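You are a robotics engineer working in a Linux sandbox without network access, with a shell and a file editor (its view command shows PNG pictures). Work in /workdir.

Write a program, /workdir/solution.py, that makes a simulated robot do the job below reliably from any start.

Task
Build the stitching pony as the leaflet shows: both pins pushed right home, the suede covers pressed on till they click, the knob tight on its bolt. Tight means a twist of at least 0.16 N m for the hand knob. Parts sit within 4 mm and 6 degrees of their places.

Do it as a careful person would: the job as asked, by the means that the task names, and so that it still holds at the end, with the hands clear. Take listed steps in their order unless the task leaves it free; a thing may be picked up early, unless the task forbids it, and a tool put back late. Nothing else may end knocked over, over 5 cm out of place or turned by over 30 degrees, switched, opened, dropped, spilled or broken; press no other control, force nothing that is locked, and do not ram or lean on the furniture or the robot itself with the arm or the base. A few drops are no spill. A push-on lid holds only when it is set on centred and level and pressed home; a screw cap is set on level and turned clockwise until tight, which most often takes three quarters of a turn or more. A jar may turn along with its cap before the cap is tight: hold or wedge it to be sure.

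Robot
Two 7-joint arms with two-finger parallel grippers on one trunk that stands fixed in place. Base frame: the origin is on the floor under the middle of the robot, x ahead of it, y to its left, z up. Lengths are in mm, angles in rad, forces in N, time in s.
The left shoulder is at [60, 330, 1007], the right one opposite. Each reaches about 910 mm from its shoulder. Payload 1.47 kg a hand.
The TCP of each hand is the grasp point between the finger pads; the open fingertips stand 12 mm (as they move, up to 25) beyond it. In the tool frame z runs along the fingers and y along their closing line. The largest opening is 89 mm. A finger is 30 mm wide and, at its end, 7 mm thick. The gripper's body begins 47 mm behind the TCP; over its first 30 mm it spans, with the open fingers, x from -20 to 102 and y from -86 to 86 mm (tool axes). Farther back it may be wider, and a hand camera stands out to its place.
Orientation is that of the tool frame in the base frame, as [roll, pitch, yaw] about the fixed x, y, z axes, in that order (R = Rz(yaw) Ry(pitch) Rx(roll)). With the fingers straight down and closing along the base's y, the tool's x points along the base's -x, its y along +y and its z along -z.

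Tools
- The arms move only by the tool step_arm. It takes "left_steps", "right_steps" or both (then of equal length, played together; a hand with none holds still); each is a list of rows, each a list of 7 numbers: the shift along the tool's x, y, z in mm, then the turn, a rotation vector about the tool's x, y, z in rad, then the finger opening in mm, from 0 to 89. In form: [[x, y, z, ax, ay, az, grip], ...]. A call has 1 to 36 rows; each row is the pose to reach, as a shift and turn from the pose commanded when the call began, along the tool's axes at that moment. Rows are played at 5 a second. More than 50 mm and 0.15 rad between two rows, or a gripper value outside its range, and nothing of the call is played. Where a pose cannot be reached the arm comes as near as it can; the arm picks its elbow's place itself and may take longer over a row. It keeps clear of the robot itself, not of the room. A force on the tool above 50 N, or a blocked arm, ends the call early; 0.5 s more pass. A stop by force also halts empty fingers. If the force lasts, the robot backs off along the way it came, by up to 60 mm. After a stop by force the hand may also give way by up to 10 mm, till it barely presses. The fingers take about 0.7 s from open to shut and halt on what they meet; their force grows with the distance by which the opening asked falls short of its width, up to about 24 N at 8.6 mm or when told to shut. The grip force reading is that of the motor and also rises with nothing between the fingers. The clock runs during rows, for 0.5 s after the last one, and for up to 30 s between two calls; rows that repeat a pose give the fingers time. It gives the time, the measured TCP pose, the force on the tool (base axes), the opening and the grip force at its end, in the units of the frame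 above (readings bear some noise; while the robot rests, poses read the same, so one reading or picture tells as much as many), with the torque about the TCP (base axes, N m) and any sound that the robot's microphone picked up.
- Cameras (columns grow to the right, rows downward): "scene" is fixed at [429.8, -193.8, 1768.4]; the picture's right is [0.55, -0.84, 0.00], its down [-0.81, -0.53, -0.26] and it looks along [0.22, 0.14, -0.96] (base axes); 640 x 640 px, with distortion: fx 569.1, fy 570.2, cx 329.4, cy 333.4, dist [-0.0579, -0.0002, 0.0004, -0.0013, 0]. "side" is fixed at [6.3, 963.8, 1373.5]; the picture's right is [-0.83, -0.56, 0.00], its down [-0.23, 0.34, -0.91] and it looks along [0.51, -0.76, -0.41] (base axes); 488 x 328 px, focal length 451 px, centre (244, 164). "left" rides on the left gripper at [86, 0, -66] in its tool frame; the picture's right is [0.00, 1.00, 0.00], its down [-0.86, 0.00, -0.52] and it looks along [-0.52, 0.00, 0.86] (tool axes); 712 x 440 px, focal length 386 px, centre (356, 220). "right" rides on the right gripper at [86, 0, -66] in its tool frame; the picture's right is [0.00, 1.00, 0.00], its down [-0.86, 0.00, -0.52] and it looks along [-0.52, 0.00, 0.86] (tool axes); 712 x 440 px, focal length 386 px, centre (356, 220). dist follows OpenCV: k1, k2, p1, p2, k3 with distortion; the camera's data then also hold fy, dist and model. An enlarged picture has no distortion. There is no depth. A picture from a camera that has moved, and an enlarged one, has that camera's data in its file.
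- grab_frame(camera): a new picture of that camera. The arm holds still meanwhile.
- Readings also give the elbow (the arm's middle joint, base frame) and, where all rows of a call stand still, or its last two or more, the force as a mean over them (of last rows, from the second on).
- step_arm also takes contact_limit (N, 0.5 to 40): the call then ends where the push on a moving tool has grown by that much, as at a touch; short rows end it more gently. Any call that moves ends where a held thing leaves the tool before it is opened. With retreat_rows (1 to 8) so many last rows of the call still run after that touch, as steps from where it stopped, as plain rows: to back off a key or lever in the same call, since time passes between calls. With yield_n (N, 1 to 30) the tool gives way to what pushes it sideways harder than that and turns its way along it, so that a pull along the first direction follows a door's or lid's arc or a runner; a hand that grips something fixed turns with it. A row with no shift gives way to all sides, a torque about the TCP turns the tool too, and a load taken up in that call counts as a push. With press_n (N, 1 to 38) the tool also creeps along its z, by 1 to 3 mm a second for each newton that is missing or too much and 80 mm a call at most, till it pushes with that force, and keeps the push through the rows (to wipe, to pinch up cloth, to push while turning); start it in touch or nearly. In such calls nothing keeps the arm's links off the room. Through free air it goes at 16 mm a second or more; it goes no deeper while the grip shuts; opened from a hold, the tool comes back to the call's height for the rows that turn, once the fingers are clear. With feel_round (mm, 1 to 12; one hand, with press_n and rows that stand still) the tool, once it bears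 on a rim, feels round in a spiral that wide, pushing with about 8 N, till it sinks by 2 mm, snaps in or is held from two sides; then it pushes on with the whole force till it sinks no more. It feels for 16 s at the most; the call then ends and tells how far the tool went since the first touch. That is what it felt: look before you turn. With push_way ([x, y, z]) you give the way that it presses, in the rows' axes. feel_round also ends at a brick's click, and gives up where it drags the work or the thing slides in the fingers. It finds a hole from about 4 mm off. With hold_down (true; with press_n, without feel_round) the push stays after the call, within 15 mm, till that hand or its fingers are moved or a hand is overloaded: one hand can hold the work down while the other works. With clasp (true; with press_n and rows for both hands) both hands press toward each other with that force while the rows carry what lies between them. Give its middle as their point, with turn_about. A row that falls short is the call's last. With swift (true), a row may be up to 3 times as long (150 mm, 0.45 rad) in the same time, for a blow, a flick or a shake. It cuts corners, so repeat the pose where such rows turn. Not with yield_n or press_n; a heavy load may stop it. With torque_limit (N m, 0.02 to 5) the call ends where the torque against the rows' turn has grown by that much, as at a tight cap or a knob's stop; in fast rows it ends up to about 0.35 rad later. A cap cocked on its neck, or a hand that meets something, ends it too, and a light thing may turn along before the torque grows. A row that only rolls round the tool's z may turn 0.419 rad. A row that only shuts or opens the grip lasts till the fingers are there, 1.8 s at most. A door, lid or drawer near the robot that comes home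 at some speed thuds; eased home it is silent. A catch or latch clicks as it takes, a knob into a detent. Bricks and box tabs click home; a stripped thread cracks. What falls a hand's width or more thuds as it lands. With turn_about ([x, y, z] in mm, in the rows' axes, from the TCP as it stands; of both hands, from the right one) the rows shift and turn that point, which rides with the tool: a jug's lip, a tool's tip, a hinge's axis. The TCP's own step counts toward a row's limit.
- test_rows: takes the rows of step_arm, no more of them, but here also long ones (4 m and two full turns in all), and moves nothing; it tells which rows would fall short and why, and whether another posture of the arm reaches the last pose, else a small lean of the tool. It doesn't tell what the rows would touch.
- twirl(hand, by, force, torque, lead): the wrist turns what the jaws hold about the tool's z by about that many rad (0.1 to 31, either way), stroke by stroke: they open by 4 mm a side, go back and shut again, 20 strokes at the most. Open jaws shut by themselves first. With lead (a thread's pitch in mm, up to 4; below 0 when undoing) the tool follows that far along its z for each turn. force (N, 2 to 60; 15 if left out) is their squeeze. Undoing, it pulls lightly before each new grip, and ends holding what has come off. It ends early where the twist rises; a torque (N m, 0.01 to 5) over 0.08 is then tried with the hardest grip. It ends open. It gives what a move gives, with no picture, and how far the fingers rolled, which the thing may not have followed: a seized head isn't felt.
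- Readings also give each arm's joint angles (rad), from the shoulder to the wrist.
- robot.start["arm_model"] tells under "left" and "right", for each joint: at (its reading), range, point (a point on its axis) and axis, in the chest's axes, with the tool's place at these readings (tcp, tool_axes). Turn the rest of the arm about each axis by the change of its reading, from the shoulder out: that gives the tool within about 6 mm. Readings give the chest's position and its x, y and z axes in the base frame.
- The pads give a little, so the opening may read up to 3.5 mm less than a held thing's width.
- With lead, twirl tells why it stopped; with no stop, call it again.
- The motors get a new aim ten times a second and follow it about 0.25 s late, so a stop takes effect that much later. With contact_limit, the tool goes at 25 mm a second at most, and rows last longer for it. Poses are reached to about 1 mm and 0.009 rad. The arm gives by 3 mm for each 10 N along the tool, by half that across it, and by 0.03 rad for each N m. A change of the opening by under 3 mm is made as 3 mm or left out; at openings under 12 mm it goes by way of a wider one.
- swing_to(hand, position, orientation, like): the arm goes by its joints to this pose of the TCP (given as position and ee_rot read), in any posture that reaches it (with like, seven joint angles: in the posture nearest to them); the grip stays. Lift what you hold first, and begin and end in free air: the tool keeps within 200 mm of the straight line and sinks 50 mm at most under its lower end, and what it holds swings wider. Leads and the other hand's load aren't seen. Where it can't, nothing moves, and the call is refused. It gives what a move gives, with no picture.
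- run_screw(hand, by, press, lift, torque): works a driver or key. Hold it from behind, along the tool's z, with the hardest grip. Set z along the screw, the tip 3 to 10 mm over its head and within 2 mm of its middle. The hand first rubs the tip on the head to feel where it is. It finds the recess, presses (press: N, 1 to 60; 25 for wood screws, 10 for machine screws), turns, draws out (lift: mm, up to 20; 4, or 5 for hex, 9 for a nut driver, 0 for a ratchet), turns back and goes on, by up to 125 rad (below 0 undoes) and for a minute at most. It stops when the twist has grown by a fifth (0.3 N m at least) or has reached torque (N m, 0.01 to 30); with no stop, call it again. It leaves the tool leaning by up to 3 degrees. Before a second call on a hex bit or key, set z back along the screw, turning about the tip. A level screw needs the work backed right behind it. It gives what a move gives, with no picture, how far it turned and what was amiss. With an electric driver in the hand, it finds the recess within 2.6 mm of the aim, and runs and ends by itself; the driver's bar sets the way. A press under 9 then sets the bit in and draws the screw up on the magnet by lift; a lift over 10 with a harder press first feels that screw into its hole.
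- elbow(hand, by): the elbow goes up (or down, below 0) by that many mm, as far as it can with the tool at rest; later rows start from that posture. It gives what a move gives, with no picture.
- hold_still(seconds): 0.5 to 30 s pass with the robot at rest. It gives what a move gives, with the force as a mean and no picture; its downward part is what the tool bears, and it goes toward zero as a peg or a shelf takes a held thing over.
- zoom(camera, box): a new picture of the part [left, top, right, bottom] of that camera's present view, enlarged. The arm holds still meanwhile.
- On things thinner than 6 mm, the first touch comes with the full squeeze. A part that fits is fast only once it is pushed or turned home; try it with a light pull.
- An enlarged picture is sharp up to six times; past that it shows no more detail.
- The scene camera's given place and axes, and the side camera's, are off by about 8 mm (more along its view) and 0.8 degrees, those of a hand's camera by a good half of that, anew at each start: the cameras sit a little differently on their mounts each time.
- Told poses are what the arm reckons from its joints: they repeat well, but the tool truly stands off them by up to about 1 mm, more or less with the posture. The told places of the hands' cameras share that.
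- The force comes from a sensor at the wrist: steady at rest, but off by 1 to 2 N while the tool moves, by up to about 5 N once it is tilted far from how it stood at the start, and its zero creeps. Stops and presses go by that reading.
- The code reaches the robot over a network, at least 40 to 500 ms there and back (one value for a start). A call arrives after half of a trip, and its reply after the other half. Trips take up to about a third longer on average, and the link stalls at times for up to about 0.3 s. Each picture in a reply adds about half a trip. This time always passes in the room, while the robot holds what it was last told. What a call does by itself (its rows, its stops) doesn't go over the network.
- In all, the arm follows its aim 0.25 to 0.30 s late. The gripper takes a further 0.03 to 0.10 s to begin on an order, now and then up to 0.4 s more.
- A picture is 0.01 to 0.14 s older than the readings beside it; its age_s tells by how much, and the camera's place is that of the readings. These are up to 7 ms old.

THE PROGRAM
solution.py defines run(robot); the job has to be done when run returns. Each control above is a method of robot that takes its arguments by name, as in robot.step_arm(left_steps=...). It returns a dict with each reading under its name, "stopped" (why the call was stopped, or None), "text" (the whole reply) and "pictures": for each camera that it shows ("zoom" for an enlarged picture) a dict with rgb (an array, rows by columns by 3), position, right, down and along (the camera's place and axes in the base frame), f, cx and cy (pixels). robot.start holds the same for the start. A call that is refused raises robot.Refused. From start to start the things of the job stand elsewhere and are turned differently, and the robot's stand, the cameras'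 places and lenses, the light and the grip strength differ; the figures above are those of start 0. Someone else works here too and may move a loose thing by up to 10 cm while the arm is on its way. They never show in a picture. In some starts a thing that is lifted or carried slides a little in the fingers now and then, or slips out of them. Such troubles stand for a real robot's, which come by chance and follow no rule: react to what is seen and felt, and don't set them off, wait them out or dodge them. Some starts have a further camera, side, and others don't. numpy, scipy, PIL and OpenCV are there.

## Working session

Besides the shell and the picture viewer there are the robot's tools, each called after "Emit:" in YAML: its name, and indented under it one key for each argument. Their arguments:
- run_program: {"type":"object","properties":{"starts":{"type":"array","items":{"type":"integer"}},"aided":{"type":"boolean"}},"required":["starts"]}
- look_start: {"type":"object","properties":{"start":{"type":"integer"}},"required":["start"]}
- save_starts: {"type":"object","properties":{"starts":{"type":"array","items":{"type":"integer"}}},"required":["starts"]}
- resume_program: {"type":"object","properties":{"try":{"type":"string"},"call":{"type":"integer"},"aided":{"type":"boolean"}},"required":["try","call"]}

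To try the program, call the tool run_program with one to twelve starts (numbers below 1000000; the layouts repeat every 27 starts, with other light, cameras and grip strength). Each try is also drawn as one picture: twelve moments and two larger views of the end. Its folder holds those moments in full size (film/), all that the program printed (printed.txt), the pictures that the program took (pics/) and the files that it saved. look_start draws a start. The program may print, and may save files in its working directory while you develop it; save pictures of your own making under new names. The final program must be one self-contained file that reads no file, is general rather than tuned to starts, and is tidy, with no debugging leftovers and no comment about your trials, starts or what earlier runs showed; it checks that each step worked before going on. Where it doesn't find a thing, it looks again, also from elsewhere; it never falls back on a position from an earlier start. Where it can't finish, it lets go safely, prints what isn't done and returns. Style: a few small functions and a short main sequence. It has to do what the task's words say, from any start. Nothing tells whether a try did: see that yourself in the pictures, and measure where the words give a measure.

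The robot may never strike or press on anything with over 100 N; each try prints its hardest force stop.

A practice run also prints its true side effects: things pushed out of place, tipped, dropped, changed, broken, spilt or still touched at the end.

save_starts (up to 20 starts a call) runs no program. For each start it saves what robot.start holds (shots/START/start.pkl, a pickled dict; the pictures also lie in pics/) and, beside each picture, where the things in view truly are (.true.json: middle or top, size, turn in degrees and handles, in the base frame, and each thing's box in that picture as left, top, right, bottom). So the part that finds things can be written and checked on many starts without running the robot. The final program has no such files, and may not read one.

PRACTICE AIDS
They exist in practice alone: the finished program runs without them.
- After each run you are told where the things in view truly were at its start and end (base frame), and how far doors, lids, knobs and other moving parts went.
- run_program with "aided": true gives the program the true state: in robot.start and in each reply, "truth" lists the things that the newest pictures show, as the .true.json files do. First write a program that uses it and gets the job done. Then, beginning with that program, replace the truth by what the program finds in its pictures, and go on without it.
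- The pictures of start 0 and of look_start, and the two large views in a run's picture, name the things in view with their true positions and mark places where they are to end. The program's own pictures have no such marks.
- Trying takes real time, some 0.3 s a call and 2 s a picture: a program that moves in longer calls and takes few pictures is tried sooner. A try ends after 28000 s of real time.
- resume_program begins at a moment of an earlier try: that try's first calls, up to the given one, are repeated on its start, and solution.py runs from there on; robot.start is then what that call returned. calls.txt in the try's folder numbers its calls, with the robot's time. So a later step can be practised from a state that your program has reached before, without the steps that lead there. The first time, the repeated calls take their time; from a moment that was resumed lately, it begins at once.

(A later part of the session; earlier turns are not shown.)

```bash
cd /workdir; cat src/e_kinematics.py src/f_arms.py
```

```text
# ---------------------------------------------------------------- the arms' kinematics

UPPER, FORE, WRIST = np.array([52.5, 0, 293]), np.array([-77.5, 0, 342.5]), np.array([-76, 0, 246.8])
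FLANGE = np.diag([-1.0, -1.0, 1.0])
CAMERA = frame([-0.5173, 0, 0.8558], Y, [86, 0, -66])


def about_z(angle):
    c, s, o = np.cos(angle), np.sin(angle), np.zeros_like(angle)
    return np.stack([c, -s, o, s, c, o, o, o, o + 1], -1).reshape(np.shape(angle) + (3, 3))


def about_y(angle):
    c, s, o = np.cos(angle), np.sin(angle), np.zeros_like(angle)
    return np.stack([c, o, s, o, o + 1, o, -s, o, c], -1).reshape(np.shape(angle) + (3, 3))


class Chain:
    RADII = np.array([62, 62, 65, 65, 55, 52, 48, 48, 48, 48, 48, 48, 50, 48, 46, 44], float)

    def __init__(self, model, chest):
        self.shoulder = np.add(model["point"][0], chest)
        self.low, self.high = np.array(model["range"]).T
        self.signs = np.where(np.arange(7) % 2, 1, np.sign(model["axis"][0][2]))
        joints = self.inverse(frame(-Z, X, self.shoulder + (220, np.sign(self.shoulder[1]) * 115, 70)))
        self.rest = joints[self.awkwardness(joints, self.forward(joints)[1]).argmin()]

    def forward(self, joints):
        """The tool's poses, and the centres of the balls that cover the links."""
        q = np.moveaxis(joints * self.signs, -1, 0)
        upper = about_z(q[0]) @ about_y(q[1]) @ about_z(q[2])
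        fore = upper @ about_y(q[3])
        hand = fore @ about_z(q[4]) @ about_y(q[5])
        elbow = self.shoulder + upper @ UPPER
        wrist = elbow + fore @ FORE
        tools = np.tile(np.eye(4), q[0].shape + (1, 1))
        tools[..., :3, :3], tools[..., :3, 3] = hand @ about_z(q[6]) @ FLANGE, wrist + hand @ WRIST
        balls = [self.shoulder + upper @ (0, 0, z) for z in (90, 190)]
        balls += [elbow + upper @ (0, 30 * s, 0) for s in SIDES] + [elbow + fore @ (-77.5, 0, z) for z in (70, 150)]
        balls += [wrist + hand @ (0, y * s, 0) - fore @ (0, 0, z) for s in SIDES for y, z in ((25, 130), (45, 65), (45, 0))]
        balls += [wrist + hand @ p for p in ((0, 0, 0), (-40, 0, 10), (-76, 0, 0), (-76, 0, 45))]
        return tools, np.stack(balls, -2)

    def inverse(self, T):
        """All postures that give the tool this pose, on a grid over the last joint."""
        q7 = np.linspace(-2.9, 2.9, 160)
        hand = T[:3, :3] @ FLANGE @ about_z(-q7)
        wrist = T[:3, 3] - self.shoulder - hand @ WRIST
        cos = ((wrist**2).sum(1) - UPPER @ UPPER - FORE @ FORE) / (2 * norm(UPPER) * norm(FORE))
        q4 = np.arccos(unit(UPPER) @ unit(FORE)) + np.arccos(np.clip(cos, -1, 1))
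        x, y, z = np.einsum("nij,ni->jn", hand, wrist)
        rise = (about_y(-q4) @ UPPER + FORE)[:, 2] / np.hypot(x, z)
        found = []
        for s, t in itertools.product(SIDES, SIDES):
            q6 = s * np.arccos(np.clip(rise, -1, 1)) - np.arctan2(x, z)
            q5 = np.pi - np.arctan2(y, np.cos(q6) * x + np.sin(q6) * z)
            R = hand @ about_y(-q6) @ about_z(-q5) @ about_y(-q4)
            q1, q3 = np.arctan2(t * R[:, 1, 2], t * R[:, 0, 2]), np.arctan2(t * R[:, 2, 1], -t * R[:, 2, 0])
            q = np.c_[q1, t * np.arccos(np.clip(R[:, 2, 2], -1, 1)), q3, q4, q5, q6, q7]
            found.append(q[(np.abs(cos) < 1) & (np.abs(rise) < 1)])
        joints = (np.vstack(found) * self.signs + np.pi) % (2 * np.pi) - np.pi
        return joints[self.allows(joints)]

    def allows(self, joints):
        within = ((joints > self.low + 0.12) & (joints < self.high - 0.12)).all(1)
        return within & (np.abs(joints[:, 0]) < 2) & (joints[:, 3] > 0.55) & (np.abs(joints[:, 5] - 0.5) < 1.8)

    def strain(self, tools):
        """A quick price for tool poses near the end of the reach or pointing upward; infinite beyond it."""
        z = tools[..., :3, 2]
        axis = tools[..., :3, 3] - WRIST[2] * z - self.shoulder
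        along = (axis * z).sum(-1)
        span = np.hypot(along, norm(axis - along[..., None] * z, axis=-1) + WRIST[0])
        price = np.maximum(span - 610, 0) / 20 + np.maximum(z[..., 2] + 0.3, 0) * 2 + np.maximum(-z[..., 0], 0)
        return np.where((span < 644) & (z[..., 2] < 0.3), price, np.inf)

    def awkwardness(self, joints, balls):
        limits = np.maximum(0.55 - np.minimum(joints - self.low, self.high - joints), 0).sum(-1)
        wrist = np.maximum(np.abs(joints[..., 5] - 0.6) - 1.3, 0)
        low_elbow = np.maximum(self.shoulder[2] + 90 - balls[..., 2:4, 2].mean(-1), 0)
        twist = (joints[..., ::2] ** 2 * (0.1, 0.2, 0.04, 0.04)).sum(-1)
        return 3 * limits + 2 * wrist + 3 * np.maximum(0.85 - joints[..., 3], 0) + low_elbow / 120 + twist


# ---------------------------------------------------------------- the arms

SAG = 28  # how far a load may slide down unseen


class Trouble(Exception):
    """A step didn't work."""


class Refusal(Trouble):
    """The robot wouldn't carry out a call."""


class Cell:
    """The robot's last readings and what is known of the things on the table."""

    def __init__(self, robot):
        self.robot, self.state, self.things, self.snapping = robot, dict(robot.start), [], None
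        self.front = 0
        self.left, self.right = self.arms = Arm(self, "left"), Arm(self, "right")
        self.left.other, self.right.other = self.right, self.left
        self.scene, self.random = View(robot.start["pictures"]["scene"], lens()), np.random.default_rng(0)

    def call(self, control, **arguments):
        try:
            reply = getattr(self.robot, control)(**arguments)
        except self.robot.Refused as refusal:
            raise Refusal(f"{control} was refused: {refusal}") from None
        self.state.update(reply)
        if self.snapping and "heard: snap" in reply["text"]:
            self.snapping.fast = True
        return reply

    def park(self):
        for arm in self.arms:
            arm.park()

    def known(self, *but):
        return [thing for thing in self.things if thing.sure and thing not in but]

    def loose(self, *kinds):
        return [thing for thing in self.things if thing.kind in kinds and thing.place is None]

    def built(self, *kinds):
        return [thing for thing in self.things if thing.kind in kinds and thing.place is not None]

    def riders(self, thing):
        return self.built(*RESTS) if thing.kind == "base" else []

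    def looks_of(self, thing):
        """A copy of the thing to look for, in one piece with what is built on it, and the other things that may hide it."""
        riders = self.riders(thing)
        return Thing(thing.kind, thing.T, self.pony if riders else None), self.known(thing, *riders)

    def add(self, part, place):
        """Note that a part is built."""
        part.place = place
        parts = [(inv(self.base.T) @ thing.T, thing.shape) for thing in self.built("base", *RESTS)]
        self.pony = Shape([apply(T, hull.points) for T, shape in parts for hull in shape.hulls],
                          [(apply(T, loop), T[:3, :3] @ normal) for T, shape in parts for loop, normal in shape.marks])

    def move(self, thing, T):
        """Note a thing's new pose; what is built on it goes with it."""
        for rider in self.riders(thing):
            rider.T = T @ inv(thing.T) @ rider.T
        thing.T = T

    def picture(self, middle, radius):
        """What the fixed camera sees round a point."""
        pixel, depth = self.scene.project(middle)
        half = radius * self.scene.f / depth
        corners = np.clip([pixel - half, pixel + half], 0, self.scene.levels[0].shape[1::-1])
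        picture = self.call("zoom", camera="scene", box=corners.astype(int).ravel().tolist())["pictures"]["zoom"]
        return View(picture, self.scene.lens, self.left.body() + self.right.body())


class Arm:
    def __init__(self, cell, name):
        self.cell, self.name, self.lens = cell, name, lens()
        self.chain = Chain(cell.state["arm_model"][name], cell.state["chest position"])
        self.grip, self.load, self.hold, self.span, self.down, self.claim = 89.0, None, None, None, None, []
        self.T = self.aim = self.reading()
        self.mount = inv(self.T) @ View(cell.state["pictures"][name], self.lens).told

    def read(self, key):
        return np.array(self.cell.state[f"{self.name}_{key}"])

    def reading(self):
        return pose(Rotation.from_euler("xyz", self.read("ee_rot")).as_matrix(), self.read("position"))

    @property
    def joints(self):
        return self.read("joint angles")

    @property
    def width(self):
        return int(np.clip(self.read("width").round(), 0, 89))

    def body(self):
        balls = Balls(self.chain.forward(self.joints)[1], Chain.RADII)
        return [Thing("arm", np.eye(4), balls), Thing("palm", self.T, palm(self.width)), Thing("fingers", self.T, fingers(self.width))]

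    def reserve(self, *poses):
        """Keep the other arm out of the room that this one needs to go to these poses."""
        self.claim = [part.at(shift(T[:3, 3] - self.T[:3, 3]) @ part.T) for T in poses for part in self.body()]

    def obstacles(self, *but):
        return self.cell.known(self.load, *but) + self.other.body() + self.other.claim

    def carry(self, thing):
        self.load, self.hold = thing, thing and inv(self.T) @ thing.T

    def settle(self, T):
        """Note where the tool is, and with it the load, unless that has slipped out."""
        self.T = T
        if self.load:
            self.load.T = T @ self.hold
            if self.width < max(self.span - 6, self.span / 2):
                lost, self.load, self.span = self.load, None, None
                lost.sure = False
                raise Trouble(f"the {lost.kind} slipped out of the {self.name} hand")

    def step(self, poses, **options):
        """Play the poses in one call. Gives the reason if that ended early."""
        start, end = self.aim, poses[-1]
        rows = [[*D[:3, 3].tolist(), *rotvec(D).tolist(), self.grip] for D in inv(start) @ poses]
        reply = self.cell.call("step_arm", **{self.name + "_steps": rows}, **options)
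        T, way, stopped = self.reading(), end[:3, 3] - start[:3, 3], reply["stopped"]
        if stopped and "row's line" in stopped:
            self.aim = blend(start, end, (T[:3, 3] - start[:3, 3]) @ way / (way @ way + 1e-9))
        elif stopped or "press_n" in options or norm(T[:3, 3] - end[:3, 3]) > 6 or norm(rotvec(inv(T) @ end)) > 0.05:
            self.aim, stopped = T, stopped or "out of reach" in reply["text"] and "a pose was out of reach"
        elif end is not start:
            self.aim = blend(end, T, 0.3)
        if reply["stopped"]:
            self.other.aim = self.other.reading()
        self.settle(T)
        return stopped

    def play(self, poses, **options):
        for chunk in np.array_split(poses, (len(poses) + 35) // 36):
            if stopped := self.step(chunk, **options):
                return stopped

    def line(self, T, pace=35, **options):
        """Move straight to the pose, by so many mm a row, but only as far as the wrist stays clear."""
        D = inv(self.aim) @ T
        count = int(max(norm(D[:3, 3]) / pace, norm(rotvec(D)) / 0.12)) + 1
        poses = np.array([blend(self.aim, T, k / count) for k in range(count + 1)])
        wrist = carry(poses @ inv(self.aim), self.chain.forward(self.joints)[1][6:])
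        room = (gap(wrist, self.cell.known(self.load), 70) - Chain.RADII[6:]).min(1)
        free = poses[np.minimum.accumulate(room) >= min(room[0] - 0.5, 1)][1:]
        stopped = self.play(free, **options) if len(free) else None
        return stopped or ("the wrist has no room" if len(free) < count else None)

    def open(self, width):
        if width != self.grip:
            self.grip = float(width)
            self.step([self.aim])

    def posture(self, poses, obstacles):
        """The price and joint angles of the best posture at the first pose from which the other poses can follow."""
        prices, later = np.zeros(1), None
        for T in poses[::-1]:
            joints = self.chain.inverse(T)[::2]
            if not len(joints):
                return np.inf, None
            balls = self.chain.forward(joints)[1]
            room = (gap(balls, obstacles, 110) - Chain.RADII).min(1)
            own = self.chain.awkwardness(joints, balls) + np.where(room > 4, np.maximum(40 - room, 0) / 15, np.inf)
            prices = own / len(poses) + (0 if later is None else (prices + 2 * cdist(joints, later, "chebyshev") ** 2).min(1))
            later = joints
        best = (prices + 0.08 * np.abs(later - self.joints).sum(1)).argmin()
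        return prices[best], later[best]

    def room(self, tools, obstacles):
        """The least gap between the hand or its load and the obstacles, at each of these poses."""
        points = hand_points(self.width, 14)
        if self.load:
            points = np.r_[points, apply(self.hold, self.load.shape.spread(10))]
        return gap(carry(tools, points), obstacles).min(1)

    def clearance(self, joints, obstacles):
        """Per posture: the room to the obstacles and to the other hand, how far a load is over the table,
        the room that it would have if it sagged, and how far it is below a safe height."""
        tools, balls = self.chain.forward(joints)
        room = np.minimum(self.room(tools, obstacles), (gap(balls, obstacles, 100) - Chain.RADII).min(1))
        berth = gap(carry(tools, hand_points(self.width, 24)), self.other.body()[1:], 80, False).min(1)
        sagged = gap(carry(tools @ self.hold, self.load.shape.spread(10)) - SAG * Z, obstacles).min(1) if self.load else room
        return np.c_[room, berth, tools[:, 0, 3] - self.cell.front, sagged, TABLE + 280 - tools[:, 2, 3]]

    def route(self, goal):
        """Postures that lead to the goal with room to spare all the way."""
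        start, obstacles, random = self.joints, self.obstacles(), self.cell.random
        ends = self.clearance(np.array([start, goal]), obstacles)

        @functools.cache
        def free(a, b, wish):
            joints = np.linspace(nodes[a], nodes[b], int(np.abs(nodes[b] - nodes[a]).max() / 0.04) + 4)
            away = np.array([np.abs(joints - end).max(1) for end in (start, goal)])[..., None]
            needed = np.minimum((ends[:, None] - 2 + 1.3 * wish[0] * away).min(0)[:, :len(wish)], wish)
            return all((self.clearance(joints[k::4], obstacles)[:, :len(wish)] >= needed[k::4]).all() for k in (2, 0, 1, 3))

        nodes, blocked = [start, goal, self.chain.rest], collections.defaultdict(list)
        for end, lift in itertools.product((start, goal, (start + goal) / 2), ((0, 0, 50), (0, 0, 120), (0, 0, 200), (-90, 0, 220))):
            found = self.chain.inverse(shift(lift) @ self.chain.forward(end)[0])
            nodes += list(found[np.argsort(norm(found - end, axis=1))[:1]])
        wishes = [(22, 55, 0, 10, 0)] * 2 + [(22, 55, 0, 10)] * 2 + [(22, 55, 0)] * 2 if self.load else []
        for wish, spread in zip(wishes + [(22, 55)] * 3 + [(12,)] * 3, itertools.cycle((0.2, 0.35, 0.6, 0.8))):
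            lengths = cdist(nodes, nodes) + 0.3
            for _ in range(60):
                for a, b in blocked[wish]:
                    lengths[a, b] = lengths[b, a] = np.inf
                route, before = [0], dijkstra(lengths, indices=1, return_predecessors=True)[1]
                while before[route[-1]] >= 0:
                    route.append(before[route[-1]])
                if route[-1] != 1:
                    break
                bad = next((edge for edge in zip(route, route[1:]) if not free(*edge, wish)), None)
                if not bad:
                    return [nodes[k] for k in route]
                blocked[wish].append(bad)
            more = start + random.random((60, 1)) * (goal - start) + random.normal(0, spread, (60, 7))
            more = more[self.chain.allows(more)]
            nodes += list(more[(self.clearance(more, obstacles)[:, :len(wish)] >= np.add(wish, 7)).all(1)][:12]) if len(more) else []
        raise Trouble(f"the {self.name} arm finds no free way")

    def trace(self, goal):
        """The tool's poses, a row apart, on the way of the joints to a posture."""
        tools = self.chain.forward(np.linspace(self.joints, goal, 200))[0]
        turns = np.arccos(np.clip((np.einsum("nij,nij->n", tools[1:, :3, :3], tools[:-1, :3, :3]) - 1) / 2, -1, 1))
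        lengths = np.maximum(norm(np.diff(tools[:, :3, 3], axis=0), axis=1) / 44, turns / 0.125)
        lengths = np.cumsum(np.maximum(lengths, np.abs(goal - self.joints).max() / 199 / 0.18))
        return tools[np.searchsorted(lengths, np.linspace(0, lengths[-1], int(lengths[-1]) + 2))]

    def legs(self, route):
        """Postures along the route, so close that the tool goes nearly straight between them and the robot seeks no way of its own."""
        for a, b in zip(route, route[1:]):
            points = self.chain.forward(np.linspace(a, b, 9))[0][:, :3, 3]
            bow = points - np.linspace(points[0], points[-1], 9)
            yield from np.linspace(a, b, int(np.sqrt(max(norm(bow, axis=1).max() / 70, -bow[:, 2].min() / 20))) + 2)[1:]

    def swing(self, goal):
        """Travel to a posture by the joints; where that is refused, lead the tool along the same way."""
        for joints in self.legs(self.route(goal)):
            T = self.chain.forward(joints)[0]
            try:
                stopped = self.cell.call("swing_to", hand=self.name, position=T[:3, 3].tolist(), like=joints.tolist(),
                                         orientation=Rotation.from_matrix(T[:3, :3]).as_euler("xyz").tolist())["stopped"]
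                self.aim = self.reading()
                self.settle(self.aim)
            except Refusal:
                stopped = self.play(self.trace(joints))
            if stopped:
                raise Trouble(f"the {self.name} arm was stopped: {stopped}")

    def go(self, *poses, but=()):
        """Travel to the first pose, in a posture that also suits the others."""
        price, joints = self.posture(poses, self.obstacles(*but))
        if price == np.inf:
            raise Trouble(f"a pose is beyond the {self.name} arm")
        self.swing(joints)

    @property
    def parked(self):
        return norm(self.T[:3, 3] - self.chain.forward(self.chain.rest)[0][:3, 3]) < 30

    def park(self):
        if not self.parked:
            self.swing(self.chain.rest)

    def back_off(self):
        """Move a little way up or back, to where there is the most room."""
        ways = unit([Z, Z - 0.9 * self.T[:3, 2], -self.T[:3, 2]])
        way = max(ways, key=lambda way: self.room([shift(k * way) @ self.T for k in (4, 8, 15, 25, 50)], self.obstacles()).sum())
        self.line(shift(50 * way) @ self.aim, 5, contact_limit=15)

    def picture(self):
        view = View(self.cell.call("grab_frame", camera=self.name)["pictures"][self.name], self.lens)
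        self.settle(view.told @ inv(self.mount))
        view.blockers = self.body()[2:] + self.other.body()
        return view

    def look(self, target, distance, direction=Z):
        """Bring the camera to where it sees the target from about this distance and direction."""
        obstacles, options = self.obstacles(), []
        screens = [t for t in obstacles if t not in self.other.claim and gap(target, [t], table=False) > 5]
        sides = np.vstack([Z] + [ring(np.sin(a), np.cos(a), 16) for a in rad([15, 30, 45, 60, 75])])
        eyes = np.vstack([target + k * distance * sides for k in (1, 1.25, 1.6)])
        prices = 3 * norm(unit(eyes - target) - unit(direction), axis=1) + 2 * norm(eyes - target, axis=1) / distance
        prices += [5 * (not in_sight(target[None], eye, screens, 4)[0]) for eye in eyes]
        rolls = spins(12) @ turn(-0.15 * X) @ inv(CAMERA)
        tools = (np.array([frame(target - eye, X, eye) for eye in eyes])[:, None] @ rolls).reshape(-1, 4, 4)
        prices = np.repeat(prices, len(rolls)) + self.chain.strain(tools) + np.maximum(-tools[:, 2, 0], 0)
        prices += 0.15 * (3 - np.einsum("nij,ij->n", tools[:, :3, :3], self.T[:3, :3]))
        prices[gap(carry(tools, hand_points(self.width, 24)), obstacles).min(1) < 28] = np.inf
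        for k in np.argsort(prices)[:300]:
            if len(options) < 14 and prices[k] < np.inf:
                price, joints = self.posture([tools[k]], obstacles)
                if price < np.inf:
                    options.append((price + prices[k] + 0.3 * norm(joints - self.joints), joints))
        if not options:
            raise Trouble(f"the {self.name} camera finds no view")
        self.swing(min(options, key=lambda option: option[0])[1])
        return self.picture()
```

```bash
cd /workdir; cat src/g_grasps.py src/h_look.py
```

```text
# ---------------------------------------------------------------- choosing grasps

def spins(count, middle=None):
    turns = [turn(2 * np.pi * k / count * Z) for k in range(count)]
    return np.array(turns + ([] if middle is None else [T @ turn(np.pi * X, middle * Z) for T in turns]))


def across(degrees):
    return turn(rad(degrees) * Z)[:3, 0]


SYMMETRIES = {"base": spins(1), "spacer": spins(2), "jaw": spins(1), "pin": spins(18), "cover": spins(2), "bolt": spins(4),
              "washer": spins(18, 0), "knob": spins(6), "post": spins(12, 35), "wax": spins(18), "reel": spins(12, 23)}

# Where a part can be pinched: the point, the closing line, the width and a price.
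PINCHES = {
    "base": [((x, 0, 46), Y, 75.5, abs(x) / 15) for x in (-30, 0, 30)] + [((0, s * 31.5, 48), Y, 12, 3) for s in SIDES]
            + [((s * 37.6, 0, 50), X, 12, 4) for s in SIDES],
    "spacer": [((0, 0, z), axis, width, 0) for z in (30, 46) for axis, width in ((Y, 50), (X, 30))] + [((0, 0, 28), Z, 56, 0)],
    "jaw": [((x, 0, z), Y, 50, abs(z - 105) / 50) for x, z in ((0, 65), (0, 90), (0, 115), (3, 140), (12, 160))]
           + [((0, y, 110), X, 16, 0.3) for y in (-15, 15)],
    "pin": [((0, 0, -11), Y, 18, 0), ((0, 0, 20), Y, 8, 1), ((0, 0, 38), Y, 8, 2)],
    "cover": [((0, 0, 15), Y, 54.5, 0), ((0, 0, 15), X, 14.5, 0.3), ((0, 0, 12), Z, 24.4, 0.3)],
    "bolt": [((0, 0, -5.5), across(a), 22, 0) for a in range(0, 90, 15)] + [((0, 0, 35), across(a), 8, 1) for a in (0, 30, 60)],
    "washer": [((0, 0, 0), Y, 27.4, 0), ((11, 0, 0), Z, 5.6, 1)],
    "knob": [((0, 0, 19), axis, 35.8, 0) for axis in (X, Y)],
    "post": [((0, 0, z), Y, 10, 0) for z in (40, 58)],
    "wax": [((0, 0, 19), Y, 35.8, 0), ((0, 0, 21.5), Y, 35.8, 0.5)],
    "reel": [((0, 0, z), Y, 37, 0) for z in (23, 35)],
}
DEPTHS = {1.5: 4, 3.8: 1.2, 9: 0.3, 16: 0}
PLAY = 13
HOVER = 60


def opening(width):
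    return int(min(width + PLAY, 89))


@functools.cache
def grasps(kind):
    """The tool poses in the part's frame at which the hand can come in and shut on it, with their widths and prices."""
    shape, found = SHAPES[kind], []
    for (point, axis, width, price), angle, roll, depth, aside in itertools.product(
            PINCHES[kind], rad(np.arange(0, 360, 15)), spins(2), DEPTHS, (-12, -7, 0, 7, 12)):
        T = frame(axis, X if axis[2] else Z, point) @ turn(angle * Z) @ frame(X, -Y) @ roll @ shift(aside, 0, depth - fingertip(width))
        coming = carry([T, T @ shift(0, 0, -25), T @ shift(0, 0, -HOVER)], hand_points(opening(width), 8)).reshape(-1, 3)
        if shape.distance(coming).min() > 2.5 and shape.distance(apply(T, hand_points(round(width) + 2, 8))).min() > 0.3:
            found.append((T, width, price + DEPTHS[depth] + abs(aside) / 15))
    return tuple(np.array(column) for column in zip(*found))


class Station:
    """One arm's grasps on a part at one pose, which the part reaches or leaves by way of the given shift."""

    def __init__(self, arm, thing, T, way, choice=None):
        self.arm, self.way, self.stroke, self.obstacles = arm, way, 0, arm.cell.known(thing) + arm.other.claim
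        local, self.widths, self.merits = choice or grasps(thing.kind)
        self.tools = (T @ SYMMETRIES[thing.kind])[:, None] @ local
        heights = (self.tools[..., 2, :3] @ palm(50).spread(40).T).min(-1) + self.tools[..., 2, 3] - TABLE
        self.prices = np.where(heights > 0, arm.chain.strain(self.tools), np.inf)
        self.sifted, self.checked = np.zeros((2, *self.prices.shape), bool)
        self.tightness = np.zeros(self.prices.shape)

    def squeeze(self, index, tools, points):
        """Raise the price of these grasps by how closely the hand's points pass the obstacles."""
        room = gap(carry(tools, points), self.obstacles, 10).reshape(np.size(index), -1).min(1)
        tightness = np.maximum(3 / np.maximum(room, 0.4), self.tightness.flat[index])
        self.prices.flat[index] += np.where(room < 0.4, np.inf, tightness - self.tightness.flat[index])
        self.tightness.flat[index] = tightness

    def totals(self, other):
        return self.prices.min(0) + other.prices.min(0) + self.merits

    def sift(self, other):
        """Take a quick look at the room for the hand, for the grasps that might serve both stations."""
        fresh = (self.totals(other) < np.inf) & ~self.sifted
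        for step, width in itertools.product((60, 20, 0), np.unique(self.widths)):
            some = np.flatnonzero(fresh & (self.prices < np.inf) & (self.widths == width))
            points = hand_points(opening(width), step) if step else fingertips(opening(width))
            for chunk in np.array_split(some, len(some) // 500 + 1) if len(some) else ():
                self.squeeze(chunk, self.tools.reshape(-1, 4, 4)[chunk], points)
        self.sifted |= fresh

    def path(self, tool):
        """The tool's poses on coming in empty, on turning to and fro if it has a stroke, and on leaving with the part."""
        turns = [tool @ turn(share * self.stroke * Z) for share in (0.5, 1, 0.5, 0) if self.stroke]
        return [tool @ shift(0, 0, -HOVER), tool, *turns, shift(self.way) @ tool]

    def best(self, grasp):
        """The price and tool pose of the cheapest way to use the grasp, after a closer look at it."""
        index = self.prices[:, grasp].argmin(), grasp
        if not self.checked[index] and self.prices[index] < np.inf:
            self.checked[index], width = True, self.widths[grasp]
            hover, tool, *_, away = path = self.path(self.tools[index])
            flat = [np.ravel_multi_index(index, self.prices.shape)]
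            self.squeeze(flat, [blend(tool, hover, k) for k in (0, 0.15, 0.4, 1)], hand_points(opening(width), 4))
            self.squeeze(flat, [blend(tool, away, k) for k in (0, 0.2, 0.5, 1)], hand_points(round(width), 4))
            swept = [T @ turn(angle * Z) for angle in np.arange(0, self.stroke + 0.1, 0.2) for T in (hover, tool)]
            wide = gap(carry([*swept, away], palm(opening(width)).skin), self.obstacles).min()
            tight = self.prices[index] == np.inf or wide < 5
            self.prices[index] += np.inf if tight else 15 / wide + self.arm.posture(path, self.obstacles)[0]
        return self.prices[index], self.tools[index]


Plan = collections.namedtuple("Plan", "price arm width source start target end")


def cheapest(pairs):
    """The plan with the best grasp that serves both stations of one of the pairs, if there is any."""
    for a, b in pairs:
        a.sift(b)
        b.sift(a)
    best = None
    for count in range(300):
        a, b = min(pairs, key=lambda pair: pair[0].totals(pair[1]).min())
        grasp = a.totals(b).argmin()
        if a.totals(b)[grasp] >= (best.price - 0.6 - count / 30 if best else np.inf):
            break
        price, start = a.best(grasp)
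        more, end = b.best(grasp) if price < np.inf else (0, None)
        if price + more + a.merits[grasp] < (best.price if best else np.inf):
            best = Plan(price + more + a.merits[grasp], a.arm, a.widths[grasp], a, start, b, end)
    return best


# ---------------------------------------------------------------- looking at the table

WORKTOP = np.array([(330, 1000), (-750, 750)])
BOARDS = ("board", "jaw board", "parts board")
PARTS = ("jaw", "jaw", "spacer", "cover", "cover", "knob", "wax", "reel", "post", "washer", "pin", "pin", "bolt")


def around(point, radius):
    return point[:2, None] + (-radius, radius)


def boards(cell):
    """The two boards, the left one first."""
    return sorted(cell.loose(*BOARDS), key=lambda board: -board.middle[1])


def table_front(cell):
    """How near to the robot the table surely reaches, and its middle between the boards."""
    return min(apply(b.T, b.shape.corners)[:, 0].min() for b in boards(cell)), np.mean([b.middle[1] for b in boards(cell)])


def looks(arm, target, distance, directions):
    """The views from as many of the directions as the arm can reach."""
    views = []
    if arm.other.span is None:
        arm.other.park()
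    for direction in directions:
        with contextlib.suppress(Trouble):
            views.append(arm.look(target, distance, np.array(direction)))
    return views


def table_views(cell):
    cell.park()
    views = [cell.picture(thing.middle + 40 * X, 260) for thing in (*boards(cell), cell.base)]
    for arm, board, s in zip(cell.arms, boards(cell), SIDES):
        views += looks(arm, board.middle + (30, -30 * s, 20), 380, ((-0.9, 0.3 * s, 1), (0, 0.7 * s, 1), Z, (-0.3, -0.8 * s, 1)))
        views += looks(arm, cell.base.middle, 300, ((0, 0.2 * s, 1), (-0.9, 0, 1)))
    return views


def tile_views(cell):
    """All that the fixed camera sees of the table, piece by piece."""
    front, middle = table_front(cell)
    spots = box(front + np.array([130, 430]), middle + np.array([-480, -160, 160, 480]), (TABLE,))
    cell.park()
    return [cell.picture(spot, 230) for spot in spots if cell.scene.covers(cell.scene.project(spot)[0], -20)]


def nearer_arm(cell, thing):
    return cell.left if thing.middle[1] > table_front(cell)[1] / 2 else cell.right


def high_views(cell, thing):
    arm, spot = nearer_arm(cell, thing), np.r_[thing.middle[:2], TABLE]
    cell.park()
    return [cell.picture(spot, 260), *looks(arm, spot, 360, ((-0.7, 0, 1), (0, 0.6, 1), (0, -0.6, 1)))]


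def close_views(cell, thing):
    """Two views from different sides, one of them onto a face with holes."""
    arm = nearer_arm(cell, thing)
    home = unit((arm.chain.shoulder - thing.middle) * (1, 1, 0))
    faces = [s * thing.T[:3, :3] @ normal for _, normal in thing.shape.marks for s in SIDES]
    face = max([face for face in faces if abs(face[2]) < 0.7] or [home], key=lambda face: face @ home)
    side = np.cross(Z, face)
    distance = np.clip(2.7 * thing.shape.radius, 150, 280)
    directions = np.array([face + Z, 0.6 * np.sign(side @ home + 1e-6) * side - 0.2 * face + Z])
    return looks(arm, thing.middle, distance, directions + cell.random.normal(0, 0.12, (2, 3)))


def rough_layout(cell):
    """Find the big things in the fixed camera's picture. Till the parts are known, the arms keep above them all."""
    cell.things = [Thing("clutter", np.eye(4), Shape([box(*WORKTOP, (TABLE, TABLE + 200))], step=500))]
    cell.park()
    views, found = [cell.picture(np.array([600, 0, TABLE]), 5000)], []
    set_grey(views)
    for kind in ("board", "board", "base", "leaflet"):
        found.append(find(kind, views, WORKTOP + [[200 * (kind == "leaflet")], [0]], found, cell.random, searches=1)[0])
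    cell.things, cell.base = cell.things + found, found[2]
    cell.front, middle = table_front(cell)
    cell.things += [Thing("wall", shift(0, middle - 660, 0)), Thing("trunk", np.eye(4))]
    return views


def calibrate(things, views, reaches):
    """Correct the cameras' places by things that lie level on the table."""
    fit({**dict.fromkeys(things, LEVEL), **{view.lens: MOUNT for view in views}}, views, reaches)


def exact_layout(cell, views):
    """Measure the big things, and tell the boards apart."""
    for each in {view.lens for view in views}:
        set_grey([view for view in views if view.lens is each])
    plain, (leaflet,) = boards(cell), cell.loose("leaflet")
    calibrate((*plain, cell.base), views, (25, 18, 12, 8, 5, 3))
    cell.base, found = find("base", views, WORKTOP, [], cell.random, [cell.base])[0], []
    for kind in ("parts board", "jaw board"):
        hints = [Thing(kind, b.T @ S) for b in plain for S in spins(4) if all(norm(b.middle - t.middle) > 100 for t in found)]
        found.append(find(kind, views[::2], WORKTOP, found, cell.random, hints)[0])
    calibrate((*found, cell.base), views, (4, 3, 2, 1.2, 1.2))
    leaflet = find("leaflet", views, WORKTOP + [[200], [0]], found, cell.random, [leaflet], 1)[0]
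    cell.things = [cell.base, *found, leaflet, *cell.loose("wall", "trunk")]


def survey(cell, repeats=2):
    """Find all things and calibrate the cameras; once more if the base has been moved meanwhile."""
    exact_layout(cell, views := rough_layout(cell) + table_views(cell))
    corners = np.vstack([apply(thing.T, thing.shape.corners) for thing in (cell.base, *boards(cell))])
    area, close = np.c_[corners.min(0) - 40, corners.max(0) + (140, 40, 0)][:2], []
    for kind in PARTS:
        thing, share = find(kind, views[1:], area, cell.known(), cell.random)
        thing.sure = share > SURE
        cell.things.append(thing)
    for arm, s in zip(cell.arms[::-1], SIDES):
        close += looks(arm, cell.base.middle + 20 * Z, 150, ((-0.8, 0, 1), (0, -0.7 * s, 1), (0, 0.4 * s, 1)))
    calibrate((cell.base, *boards(cell)), views + close, (3, 2, 1.2, 1.2))
    if repeats and confirmed(cell.base, close, cell.known()).mean() < 0.6:
        cell.park()
        survey(cell, repeats - 1)
    return True


def held_near(cell, thing):
    """The thing as the boards' holders close to it would hold it."""
    held = [thing.at(board.T @ place) for kind, place, _ in HOLDERS.get(thing.kind, ()) for board in cell.loose(kind)]
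    return [each for each in held if norm(each.middle - thing.middle) < 25]


def agreement(thing, views, others):
    """The share of the thing's edges that is confirmed if each view may have been taken from a little aside."""
    for view in views:
        view.loosen()
    fit({(copy := thing.at(thing.T)): LOOSE, **{view.lens: DRIFT for view in views}}, views, FINE, others)
    return confirmed(copy, views, others).mean()


def locate(cell, thing):
    """Make sure where a thing is: from close by, else from higher up round its last place, else over the whole table."""
    def search(views, area, searches):
        copy, others = cell.looks_of(thing)
        found, share = find(thing.kind, views, area, others, cell.random, [copy, *held_near(cell, copy)], searches)
        return found, agreement(found, views, others) - 0.03 if 0.45 < share < SURE and len(views) == 2 else share

    for wider in (None, high_views, tile_views, table_views)[not thing.sure:]:
        if wider:
            thing.sure = False
            found, share = search(wider(cell, thing), around(thing.middle, 220), 3) if wider is high_views else search(wider(cell), WORKTOP, 3)
            if share < 0.5:
                continue
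            cell.move(thing, found.T)
            thing.sure = True
        found, share = search(close_views(cell, thing), around(thing.middle, 60), 1)
        if share > SURE:
            square = thing.kind == "bolt" and np.abs(found.T[2, :2]).max() > 0.9
            cradled = square and any(norm(held.middle - found.middle) < 5 for held in held_near(cell, found))
            return cell.move(thing, frame(found.T[:3, 2], Z, found.T[:3, 3]) if cradled else found.T)
    thing.sure = False
    raise Trouble(f"the {thing.kind} is nowhere to be seen")
```

```bash
cd /workdir; cat src/i_seats.py src/j_hands.py
```

```text
# ---------------------------------------------------------------- where the parts go

# On the base: the place, the way in, how deep that is, the part that receives it and the one to hold against the push.
FITS = {
    "spacer": (shift(0, 0, 18), -Z, 40, "base", None),
    "jaw": (shift(-23.3, 0, 26), -Z, 48, "base", None),
    "pin": (frame(X, Y, (-43.6, 12, 43)), X, 74, "base", "base"),
    "cover": (shift(-9.3, 0, 196.5), -Z, 20, "jaw", None),
    "bolt": (frame(X, Y, (-31.3, 0, 125)), X, 84.2, "jaw", "base"),
    "washer": (frame(X, Y, (34.1, 0, 125)), -X, 21.6, "bolt", "bolt"),
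    "knob": (frame(X, Y, (46.5, 0, 125)), -X, 6.4, "bolt", "bolt"),
    "wax": (shift(100, 0, 6), -Z, 12, "base", None),
    "post": (shift(-100, 0, 6), -Z, 12, "base", None),
    "reel": (shift(-100, 0, 18), -Z, 58, "post", None)}
SPARE = {"washer": 3.3}  # how far the fingers may keep a part from its place
STANDOFF = 14
STROKE = rad(120)

# Where the boards hold parts: the board, the place on it and how deep that is.
HOLDERS = {
    "jaw": [("jaw board", shift(x, 85, 9) @ S, 28) for x in (-70, 20) for S in spins(2)],
    "pin": [("jaw board", frame(X, Z, (-75, -25, 25)), 6), ("parts board", frame(-X, Z, (69.7, -95, 25)), 6)],
    "bolt": [("jaw board", frame(X, Z, (-46, -95.3, 25)), 6)],
    "washer": [("parts board", frame(X, Z, (-75.5, -15, 23)), 7)]}

# Which of its own directions may point up when a part is set down for a new grasp, if not just z.
STANDS = {"spacer": (Z, -Z, X, Y), "cover": (Z, -Z, X), "pin": (X, Z), "bolt": (X, Z), "knob": (Z, -Z), "post": (Z, X)}


class Seat:
    """A place for a part, on a carrier or else on the table. The host is the part that receives it."""

    def __init__(self, cell, kind, place, carrier=None, way=-Z, depth=0, host=None, steady=None, price=0):
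        self.kind, self.place, self.carrier, self.way, self.depth = kind, place, carrier, way, depth
        self.host, self.steady, self.price = host or carrier, steady, price
        self.spare = SPARE.get(kind, 0) if host else 0
        self.arms = cell.arms if not steady else [cell.left if self.axis[1] < 0 else cell.right]

    @property
    def axis(self):
        return self.carrier.T[:3, :3] @ self.way if self.carrier else self.way

    @property
    def T(self):
        T = self.carrier.T @ self.place if self.carrier else self.place
        if self.host is self.carrier:
            return T
        off = apply(self.host.T @ inv(self.carrier.T @ self.host.place), self.mouth(T)) - self.mouth(T)
        return shift(off - (off @ self.axis) * self.axis) @ T

    def mouth(self, T):
        """Where the part first meets its host on the way to this pose."""
        return T[:3, 3] + self.axis * ((SHAPES[self.kind].corners @ T[:3, :3].T @ self.axis).max() - self.depth)

    def short(self, thing):
        """How far the part stands out of the seat; infinite if it isn't in line with it."""
        short = (apply(self.T, thing.shape.middle) - thing.middle) @ self.axis
        stray = thing.shape.distance(apply(inv(self.T) @ shift(short * self.axis) @ thing.T, thing.shape.corners)).max()
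        return short if stray < 6 and short > -14 else np.inf

    def station(self, arm, thing, choice=None, T=None):
        T = shift(-self.spare * self.axis) @ (self.T if T is None else T)
        station = Station(arm, thing, T, -(self.depth + STANDOFF + SAG * (not self.steady)) * self.axis, choice)
        if self.kind == "knob" and self.steady:
            off_axis = norm(np.cross(station.tools[..., :3, 3] - self.T[:3, 3], self.axis), axis=-1)
            station.prices[(off_axis > 1) | (station.tools[..., :3, 2] @ self.axis < 0.999)] = np.inf
            station.stroke = STROKE
        return station


def open_seats(cell, kind):
    """The places on the pony where a part of this kind is still missing."""
    place, way, depth, host, steady = FITS[kind]
    seats = []
    for S in spins(PARTS.count(kind)):
        if not any(np.allclose(thing.place, S @ place) for thing in cell.built(kind)):
            hosts = sorted(cell.built(host), key=lambda thing: norm((thing.place - S @ place)[:3, 3]))
            seats.append(Seat(cell, kind, S @ place, cell.base, apply(S, way), depth, hosts[0], steady and cell.built(steady)[0]))
    return seats


def base_price(cell, T):
    """How ill a pose suits the base: it is best between the boards and across the robot, with the post's end to the left."""
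    (front, middle), (post,), (x, y, z) = table_front(cell), cell.loose("post"), T[:3, 3]
    room = gap(apply(T, cell.base.shape.spread(6)), cell.known(cell.base), 20, False).min()
    askew = norm(rotvec(T @ turn(np.pi / 2 * Z))) + abs(z - TABLE) / 10
    return (abs(x - max(front + 75, 530)) / 25 + abs(y - middle) / 30 + 8 * askew + max(70 - abs(x - post.middle[0]), 0) ** 2 / 400
            + (20 / room if room > 3 else 50))


def base_seats(cell):
    front, middle = table_front(cell)
    poses = [shift(max(front + 75, 530) + x, middle + y, TABLE) @ turn((yaw - np.pi / 2) * Z)
             for x, y, yaw in itertools.product(range(-20, 200, 10), range(-30, 31, 10), (0, -0.15, 0.15))]
    return sorted([Seat(cell, "base", T, price=base_price(cell, T)) for T in poses], key=lambda seat: seat.price)[:3]


def standing(shape, up):
    """The pose in which the shape rests at the origin on the side opposite to up."""
    planes, weight = ConvexHull(shape.corners).equations, shape.skin.mean(0)
    down = planes[(planes[:, :3] @ up / -(planes[:, :3] @ weight + planes[:, 3])).argmin(), :3]
    T = inv(frame(-down, X + Y + Z, shape.middle))
    return shift(0, 0, -lowest(shape, T[None])[0]) @ T


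def free_spots(cell, thing):
    """Points on the table or on a board, in different regions, each with the radius of the free room round it."""
    front, middle = table_front(cell)
    origin, free = np.array([front, middle - 500]), np.pad(np.ones((240, 498), np.uint8), 1)
    for other in cell.known(thing):
        for k, hull in enumerate(other.shape.hulls):
            outline = cv2.convexHull(((apply(other.T, hull.points)[:, :2] - origin)[:, ::-1] / 2).astype(np.int32))
            cv2.drawContours(free, [outline], 0, 0, 1 if other.kind in BOARDS and k == 0 else cv2.FILLED)
    room = 2 * cv2.distanceTransform(free, cv2.DIST_L2, 5).ravel()
    points = origin + 2 * np.indices(free.shape).reshape(2, -1).T
    anchors = [(540, middle + y) for y in (-330, -180, 180, 330)] + [(660, middle + y) for y in (-130, 0, 130)]
    for k in {(np.minimum(room, 65) - norm(points - anchor, axis=1) / 4).argmax() for anchor in anchors}:
        on_board = gap(np.r_[points[k], TABLE + 4], boards(cell), table=False) < 0
        yield np.r_[points[k], TABLE + 9 * on_board], room[k]


def stages(cell, thing):
    """Seats where a part can wait for a new grasp."""
    if thing is cell.base:
        return base_seats(cell)
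    seats, spots = [], list(free_spots(cell, thing))
    for up in STANDS.get(thing.kind, (Z,)):
        T = standing(thing.shape, up)
        radius = norm(apply(T, thing.shape.corners)[:, :2], axis=1).max()
        tippy = apply(T, thing.shape.corners)[:, 2].max() / radius / 2
        seats += [Seat(cell, thing.kind, shift(spot) @ S @ T, price=tippy + 60 / room)
                  for spot, room in spots if room > radius + 6 for S in spins(12)]
    for kind, place, depth in HOLDERS.get(thing.kind, ()):
        seat = Seat(cell, thing.kind, place, cell.loose(kind)[0], depth=depth)
        if seat.short(thing) > 5 and gap(apply(seat.T, thing.shape.skin), cell.known(thing, seat.carrier), table=False).min() > 4:
            seats.append(seat)
    return seats


def plan_via_stage(cell, thing, starts, ends):
    """A plan that sets the part down so that a second grasp can serve one of the end stations, or at least is likelier to."""
    def outlook(seat):
        there, on = (min([(offers[seat][s.arm] + s.prices.min(0)).min() for s in stations], default=0) for stations in (starts, ends))
        return seat.price + there + min(on, 12 + sum(min(offer.min(), 5) for offer in offers[seat].values()))

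    seats, fallback = stages(cell, thing), None
    offers = {seat: {arm: seat.station(arm, thing).prices.min(0) + grasps(thing.kind)[2] for arm in cell.arms} for seat in seats}
    for seat in seats:
        seat.price += cell.random.random()
    for _ in range(min(len(seats), 16)):
        seats.remove(seat := min(seats, key=outlook))
        stations = {arm: seat.station(arm, thing) for arm in cell.arms}
        if plan := cheapest([(start, stations[start.arm]) for start in starts]):
            if not ends or cheapest([(stations[end.arm], end) for end in ends]):
                return plan, seat
            fallback = fallback or (plan, seat)
        for other in seats:
            other.price += norm(apply(other.T, thing.shape.middle) - apply(seat.T, thing.shape.middle)) < 30
    return fallback


def way_out(thing, seats):
    """The shift that frees a part: back along its way in if it is part way into a seat, else upward."""
    for seat in seats:
        if seat.short(thing) < seat.depth:
            return -(seat.depth + STANDOFF - seat.short(thing)) * seat.axis
    return 60 * Z


def plan_move(cell, thing, seats):
    """A plan that takes the part to the first of the seats that one grasp can serve, else to a stage, and that seat."""
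    starts = {arm: Station(arm, thing, thing.T, way_out(thing, seats)) for arm in cell.arms}
    ends = [[seat.station(arm, thing) for arm in seat.arms] for seat in seats]
    for seat, stations in zip(seats, ends):
        if plan := cheapest([(starts[end.arm], end) for end in stations]):
            return plan, seat
    return plan_via_stage(cell, thing, list(starts.values()), ends and ends[0])


def burden(cell, thing):
    """A loose part that lies on this one, if there is any."""
    rising = carry([shift(0, 0, z) @ thing.T for z in (6, 12, 20, 30)], thing.shape.skin)
    for other in cell.loose(*RESTS):
        if other is not thing and other.sure and gap(rising, [other], table=False).min() < min(gap(apply(thing.T, thing.shape.skin), [other], table=False).min() - 1, -2):
            return other


def hindrance(cell, thing, seats):
    """A loose part that keeps all hands from the seats, if there is any."""
    others = [other for other in cell.loose(*RESTS) if other is not thing and other.sure]
    others.sort(key=lambda other: -apply(other.T, other.shape.corners)[:, 2].max())
    for count, other in enumerate([None, *others]):
        stations = [seat.station(arm, thing) for seat in seats for arm in seat.arms]
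        for station in stations:
            station.obstacles = cell.known(thing, *others[:count])
        if cheapest([(station, station) for station in stations]):
            return other


def neighbour(cell, thing):
    """A loose part that stands close to this one, if there is any."""
    near = [other for other in cell.loose(*RESTS) if other is not thing and other.sure
            and gap(apply(thing.T, thing.shape.skin), [other], 40, False).min() < 35]
    return near[cell.random.integers(len(near))] if near else None


def next_part(cell, kind):
    """The loose part of this kind to take next, and the open seats in the order that leaves its twin the nearer one."""
    def rank(thing):
        entered = any(seat.short(thing) < seat.depth for seat in seats)
        return not entered, not thing.sure, bool(burden(cell, thing)), thing.T[2, 2] > 0.995, -thing.T[2, 0]

    seats = open_seats(cell, kind)
    thing, *twins = sorted(cell.loose(kind), key=rank)
    sign, point = (-1, twins[0].middle) if twins and twins[0].sure else (1, thing.middle)
    return thing, sorted(seats, key=lambda seat: sign * norm(seat.T[:3, 3] - point))


# ---------------------------------------------------------------- taking, measuring and letting go

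NUDGED = trust((0.004, 0.004, 0.03), (2, 2, 1))


def recheck(cell, thing, views, weight, poses=()):
    """Correct a thing's pose by the views, and make sure that it is still there, or clearly at one of the other poses."""
    copy, others = cell.looks_of(thing)
    copy = best_fit([copy, *map(copy.at, poses)], views, weight, FINE, others, lead=12).thing
    lenses = {view.lens: DRIFT for view in views if view.lens.kind == "own lens" and thing.kind in ("base", *BOARDS)}
    fit({copy: weight, **lenses}, views, (6, *FINE) if lenses else FINE[1:], others)
    if (confirmed(copy, views, others) - 0.42).sum() < -5:
        thing.sure = thing.place is not None
        raise Trouble(f"the {thing.kind} isn't where it was")
    cell.move(thing, copy.T)


def slips(arm, pads):
    """How the load may have moved between the pads: a little in any way, or farther where its weight pulls or first pulled."""
    kind, downs = arm.load.kind, {tuple(unit(down * (1, 0, 1)).round(1)) for down in (arm.down, -arm.T[2, :3])}
    moves = [np.eye(4)] + [turn(s * angle * Y, pads) for s in SIDES for angle in (0.15, 0.35)]
    moves += [shift(6 * s * way) for s in SIDES for way in (X, Z)]
    moves += [turn(0.08 * s * way, pads) for s in SIDES for way in (X, Z) if kind in ("pin", "cover", "bolt")]
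    return moves + [shift(by * unit(down)) for down in downs for by in range(12, 62 if kind == "jaw" else 30, 6)]


def see_load(arm, views, seat=None):
    """Measure how the load sits between the fingers: about as it did, unless the views clearly show that it has slid."""
    thing, pads, others = arm.load, (fingertip(arm.span) - 8) * Z, arm.cell.known(arm.load)
    skew = 0.003 if thing.kind in ("spacer", "jaw") else 0.03
    weight = trust((skew, 0.12, skew), (3, 0.5, 3), arm.T, apply(arm.T, pads) - thing.middle)
    kept = best_fit([thing.at(thing.T)], views, 20 * weight, FINE, others)
    slid = best_fit([thing.at(arm.T @ slip @ arm.hold) for slip in slips(arm, pads)], views, weight, FINE, others, thing)
    possible = seat and seat.short(slid.thing) < np.inf or gap(apply(slid.thing.T, thing.shape.skin), others).min() > -3
    own, rest = ((confirmed(slid.thing, some, others) - 0.45).sum() - (confirmed(kept.thing, some, others) - 0.45).sum()
                 for some in (views[:1], views[1:]))
    thing.T = (slid if possible and min(slid.evidence - kept.evidence, own) > (8 if rest > 8 else 28) else kept).thing.T
    arm.carry(thing)


def see_seat(arm, seat):
    """Measure the seat's carrier and host in new pictures, and give these."""
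    cell, views, mouth = arm.cell, [arm.picture()], seat.mouth(seat.T)
    if seat.carrier:
        views += [] if arm.other.parked else [arm.other.picture()]
        if in_sight(mouth[None], cell.scene.eye, arm.body()[:2] + arm.other.body()[:2], 5)[0]:
            views.append(cell.picture(mouth, 120))
        for view in views[1:]:
            view.loosen()
        recheck(cell, seat.carrier, views, NUDGED, [shift(by * seat.axis) @ seat.carrier.T for by in (6, 12) if seat.steady])
    if seat.host is not seat.carrier:
        host, play = seat.host, 2 if seat.host.kind == "bolt" else 1
        host.T = seat.carrier.T @ host.place
        slides = [host.T @ shift(-by * Z) for by in (2, 5, 8, 12) if host.kind == "bolt" and arm.other.span is None]
        recheck(cell, host, views, trust(0.015 * play, 0.5 * play, lever=host.T[:3, 3] - host.middle), slides)
    return views


def see_rest(cell, thing, seat, views):
    """Measure how far a part stands out of its seat. It can only be in line with it, and no deeper than home unless it is a screw."""
    home, deepest = seat.T @ frame(Z, (inv(seat.T) @ thing.T)[:3, 0]), -10 * (thing.kind == "knob")
    home = min(home @ SYMMETRIES[thing.kind], key=lambda T: norm(rotvec(inv(T) @ thing.T)))
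    short = max((apply(home, thing.shape.middle) - thing.middle) @ seat.axis, deepest)
    thing.T, *poses = [shift(-by * seat.axis) @ home for by in (short, *np.arange(deepest, seat.depth, 4))]
    recheck(cell, thing, views, trust(0.02, 1), poses)


def see_sunk(cell, thing, seats):
    """If a part reaches into its hole or over its peg, measure it from the side. Gives whether it is seen there."""
    overlap = -gap(apply(thing.T, thing.shape.skin), cell.built("base", *RESTS), table=False).min()
    for seat in seats:
        if overlap > 1 and norm(np.cross(apply(seat.T, thing.shape.middle) - thing.middle, seat.axis)) < 9:
            thing.sure = True
            with contextlib.suppress(Trouble):
                see_rest(cell, thing, seat, looks(nearer_arm(cell, thing), thing.middle, 180, ((-1, -0.2, 0.4), (-1, 0.3, 0.9))))
            return thing.sure


def watch(arm, seat):
    """Bring the idle hand's camera to where it sees the seat's mouth from the side that the working hand's camera can't tell."""
    mouth, side = seat.mouth(seat.T), arm.T[:3, 1] if seat.axis[2] < -0.5 else np.cross(Z, seat.axis)
    side = unit(side * (1, 1, 0)) * np.sign(side @ (arm.other.chain.shoulder - mouth))
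    with contextlib.suppress(Trouble):
        arm.other.look(mouth - 12 * seat.axis, 190, side + 0.45 * Z + 0.5 * unit(arm.T[:3, 2] * (1, 1, 0)) * (not seat.steady))


def grip(plan, thing):
    """Shut the hand on a thing as planned, after a last look at it."""
    arm, grasp = plan.arm, inv(thing.T) @ plan.start
    arm.open(opening(plan.width))
    arm.go(*plan.source.path(plan.start), but=[thing])
    view = arm.picture()
    recheck(arm.cell, thing, [view], trust(0.02, 1), [shift(view.T[:3, :3] @ way) @ thing.T for way in ring(4.5, 0, 6)])
    tool = thing.T @ grasp
    arm.line(tool @ shift(0, 0, -30), 20) or arm.line(tool, 4, contact_limit=7)
    if norm((arm.T - tool)[:3, 3]) < 3:
        arm.open(0)
        if abs(arm.width - plan.width) < 3.5:
            arm.span = arm.width
            return grasp
    arm.open(opening(plan.width))
    arm.line(tool @ shift(0, 0, -HOVER), 15)
    raise Trouble(f"the {arm.name} hand got no good hold on the {thing.kind}")


def pick(plan, thing):
    """Take a thing and lift it; where it is seen to have slid far down, lift it by that much more."""
    arm = plan.arm
    arm.other.park()
    grasp = grip(plan, thing)
    thing.T, arm.down = arm.T @ inv(grasp), -arm.T[2, :3]
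    arm.carry(thing)
    if stopped := arm.line(shift(plan.source.way) @ arm.aim, 8):
        raise Trouble(f"the {thing.kind} doesn't come free: {stopped}")
    views, lifted = [arm.picture()], thing.at(thing.T)
    see_load(arm, views)
    if (drop := (lifted.middle - thing.middle)[2]) > 15:
        arm.line(shift(0, 0, drop) @ arm.aim, 8)
    else:
        thing.T = lifted.T
        arm.carry(thing)


def steady(arm, thing):
    """Hold a part of the pony, with the fingers side by side so that they don't lift it. The bolt is held right home."""
    station = Station(arm, thing, thing.T, 0 * Z)
    station.prices += 3 * np.abs(station.tools[..., 2, 1])
    if not (plan := cheapest([(station, station)])):
        raise Trouble(f"the {arm.name} hand can't get at the {thing.kind}")
    before = thing.T
    grip(plan, thing)
    arm.reserve(arm.T)
    if thing.kind == "bolt":
        home = arm.cell.base.T @ thing.place
        arm.line(shift((0.5 - (inv(home) @ thing.T)[2, 3]) * home[:3, 2]) @ arm.aim, 2)
    else:
        arm.cell.move(thing, before)


def let_go(arm):
    width, arm.span = arm.span, None
    arm.carry(None)
    arm.open(opening(width))
    arm.line(arm.aim @ shift(0, 0, -HOVER), 12)
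    arm.reserve()
```

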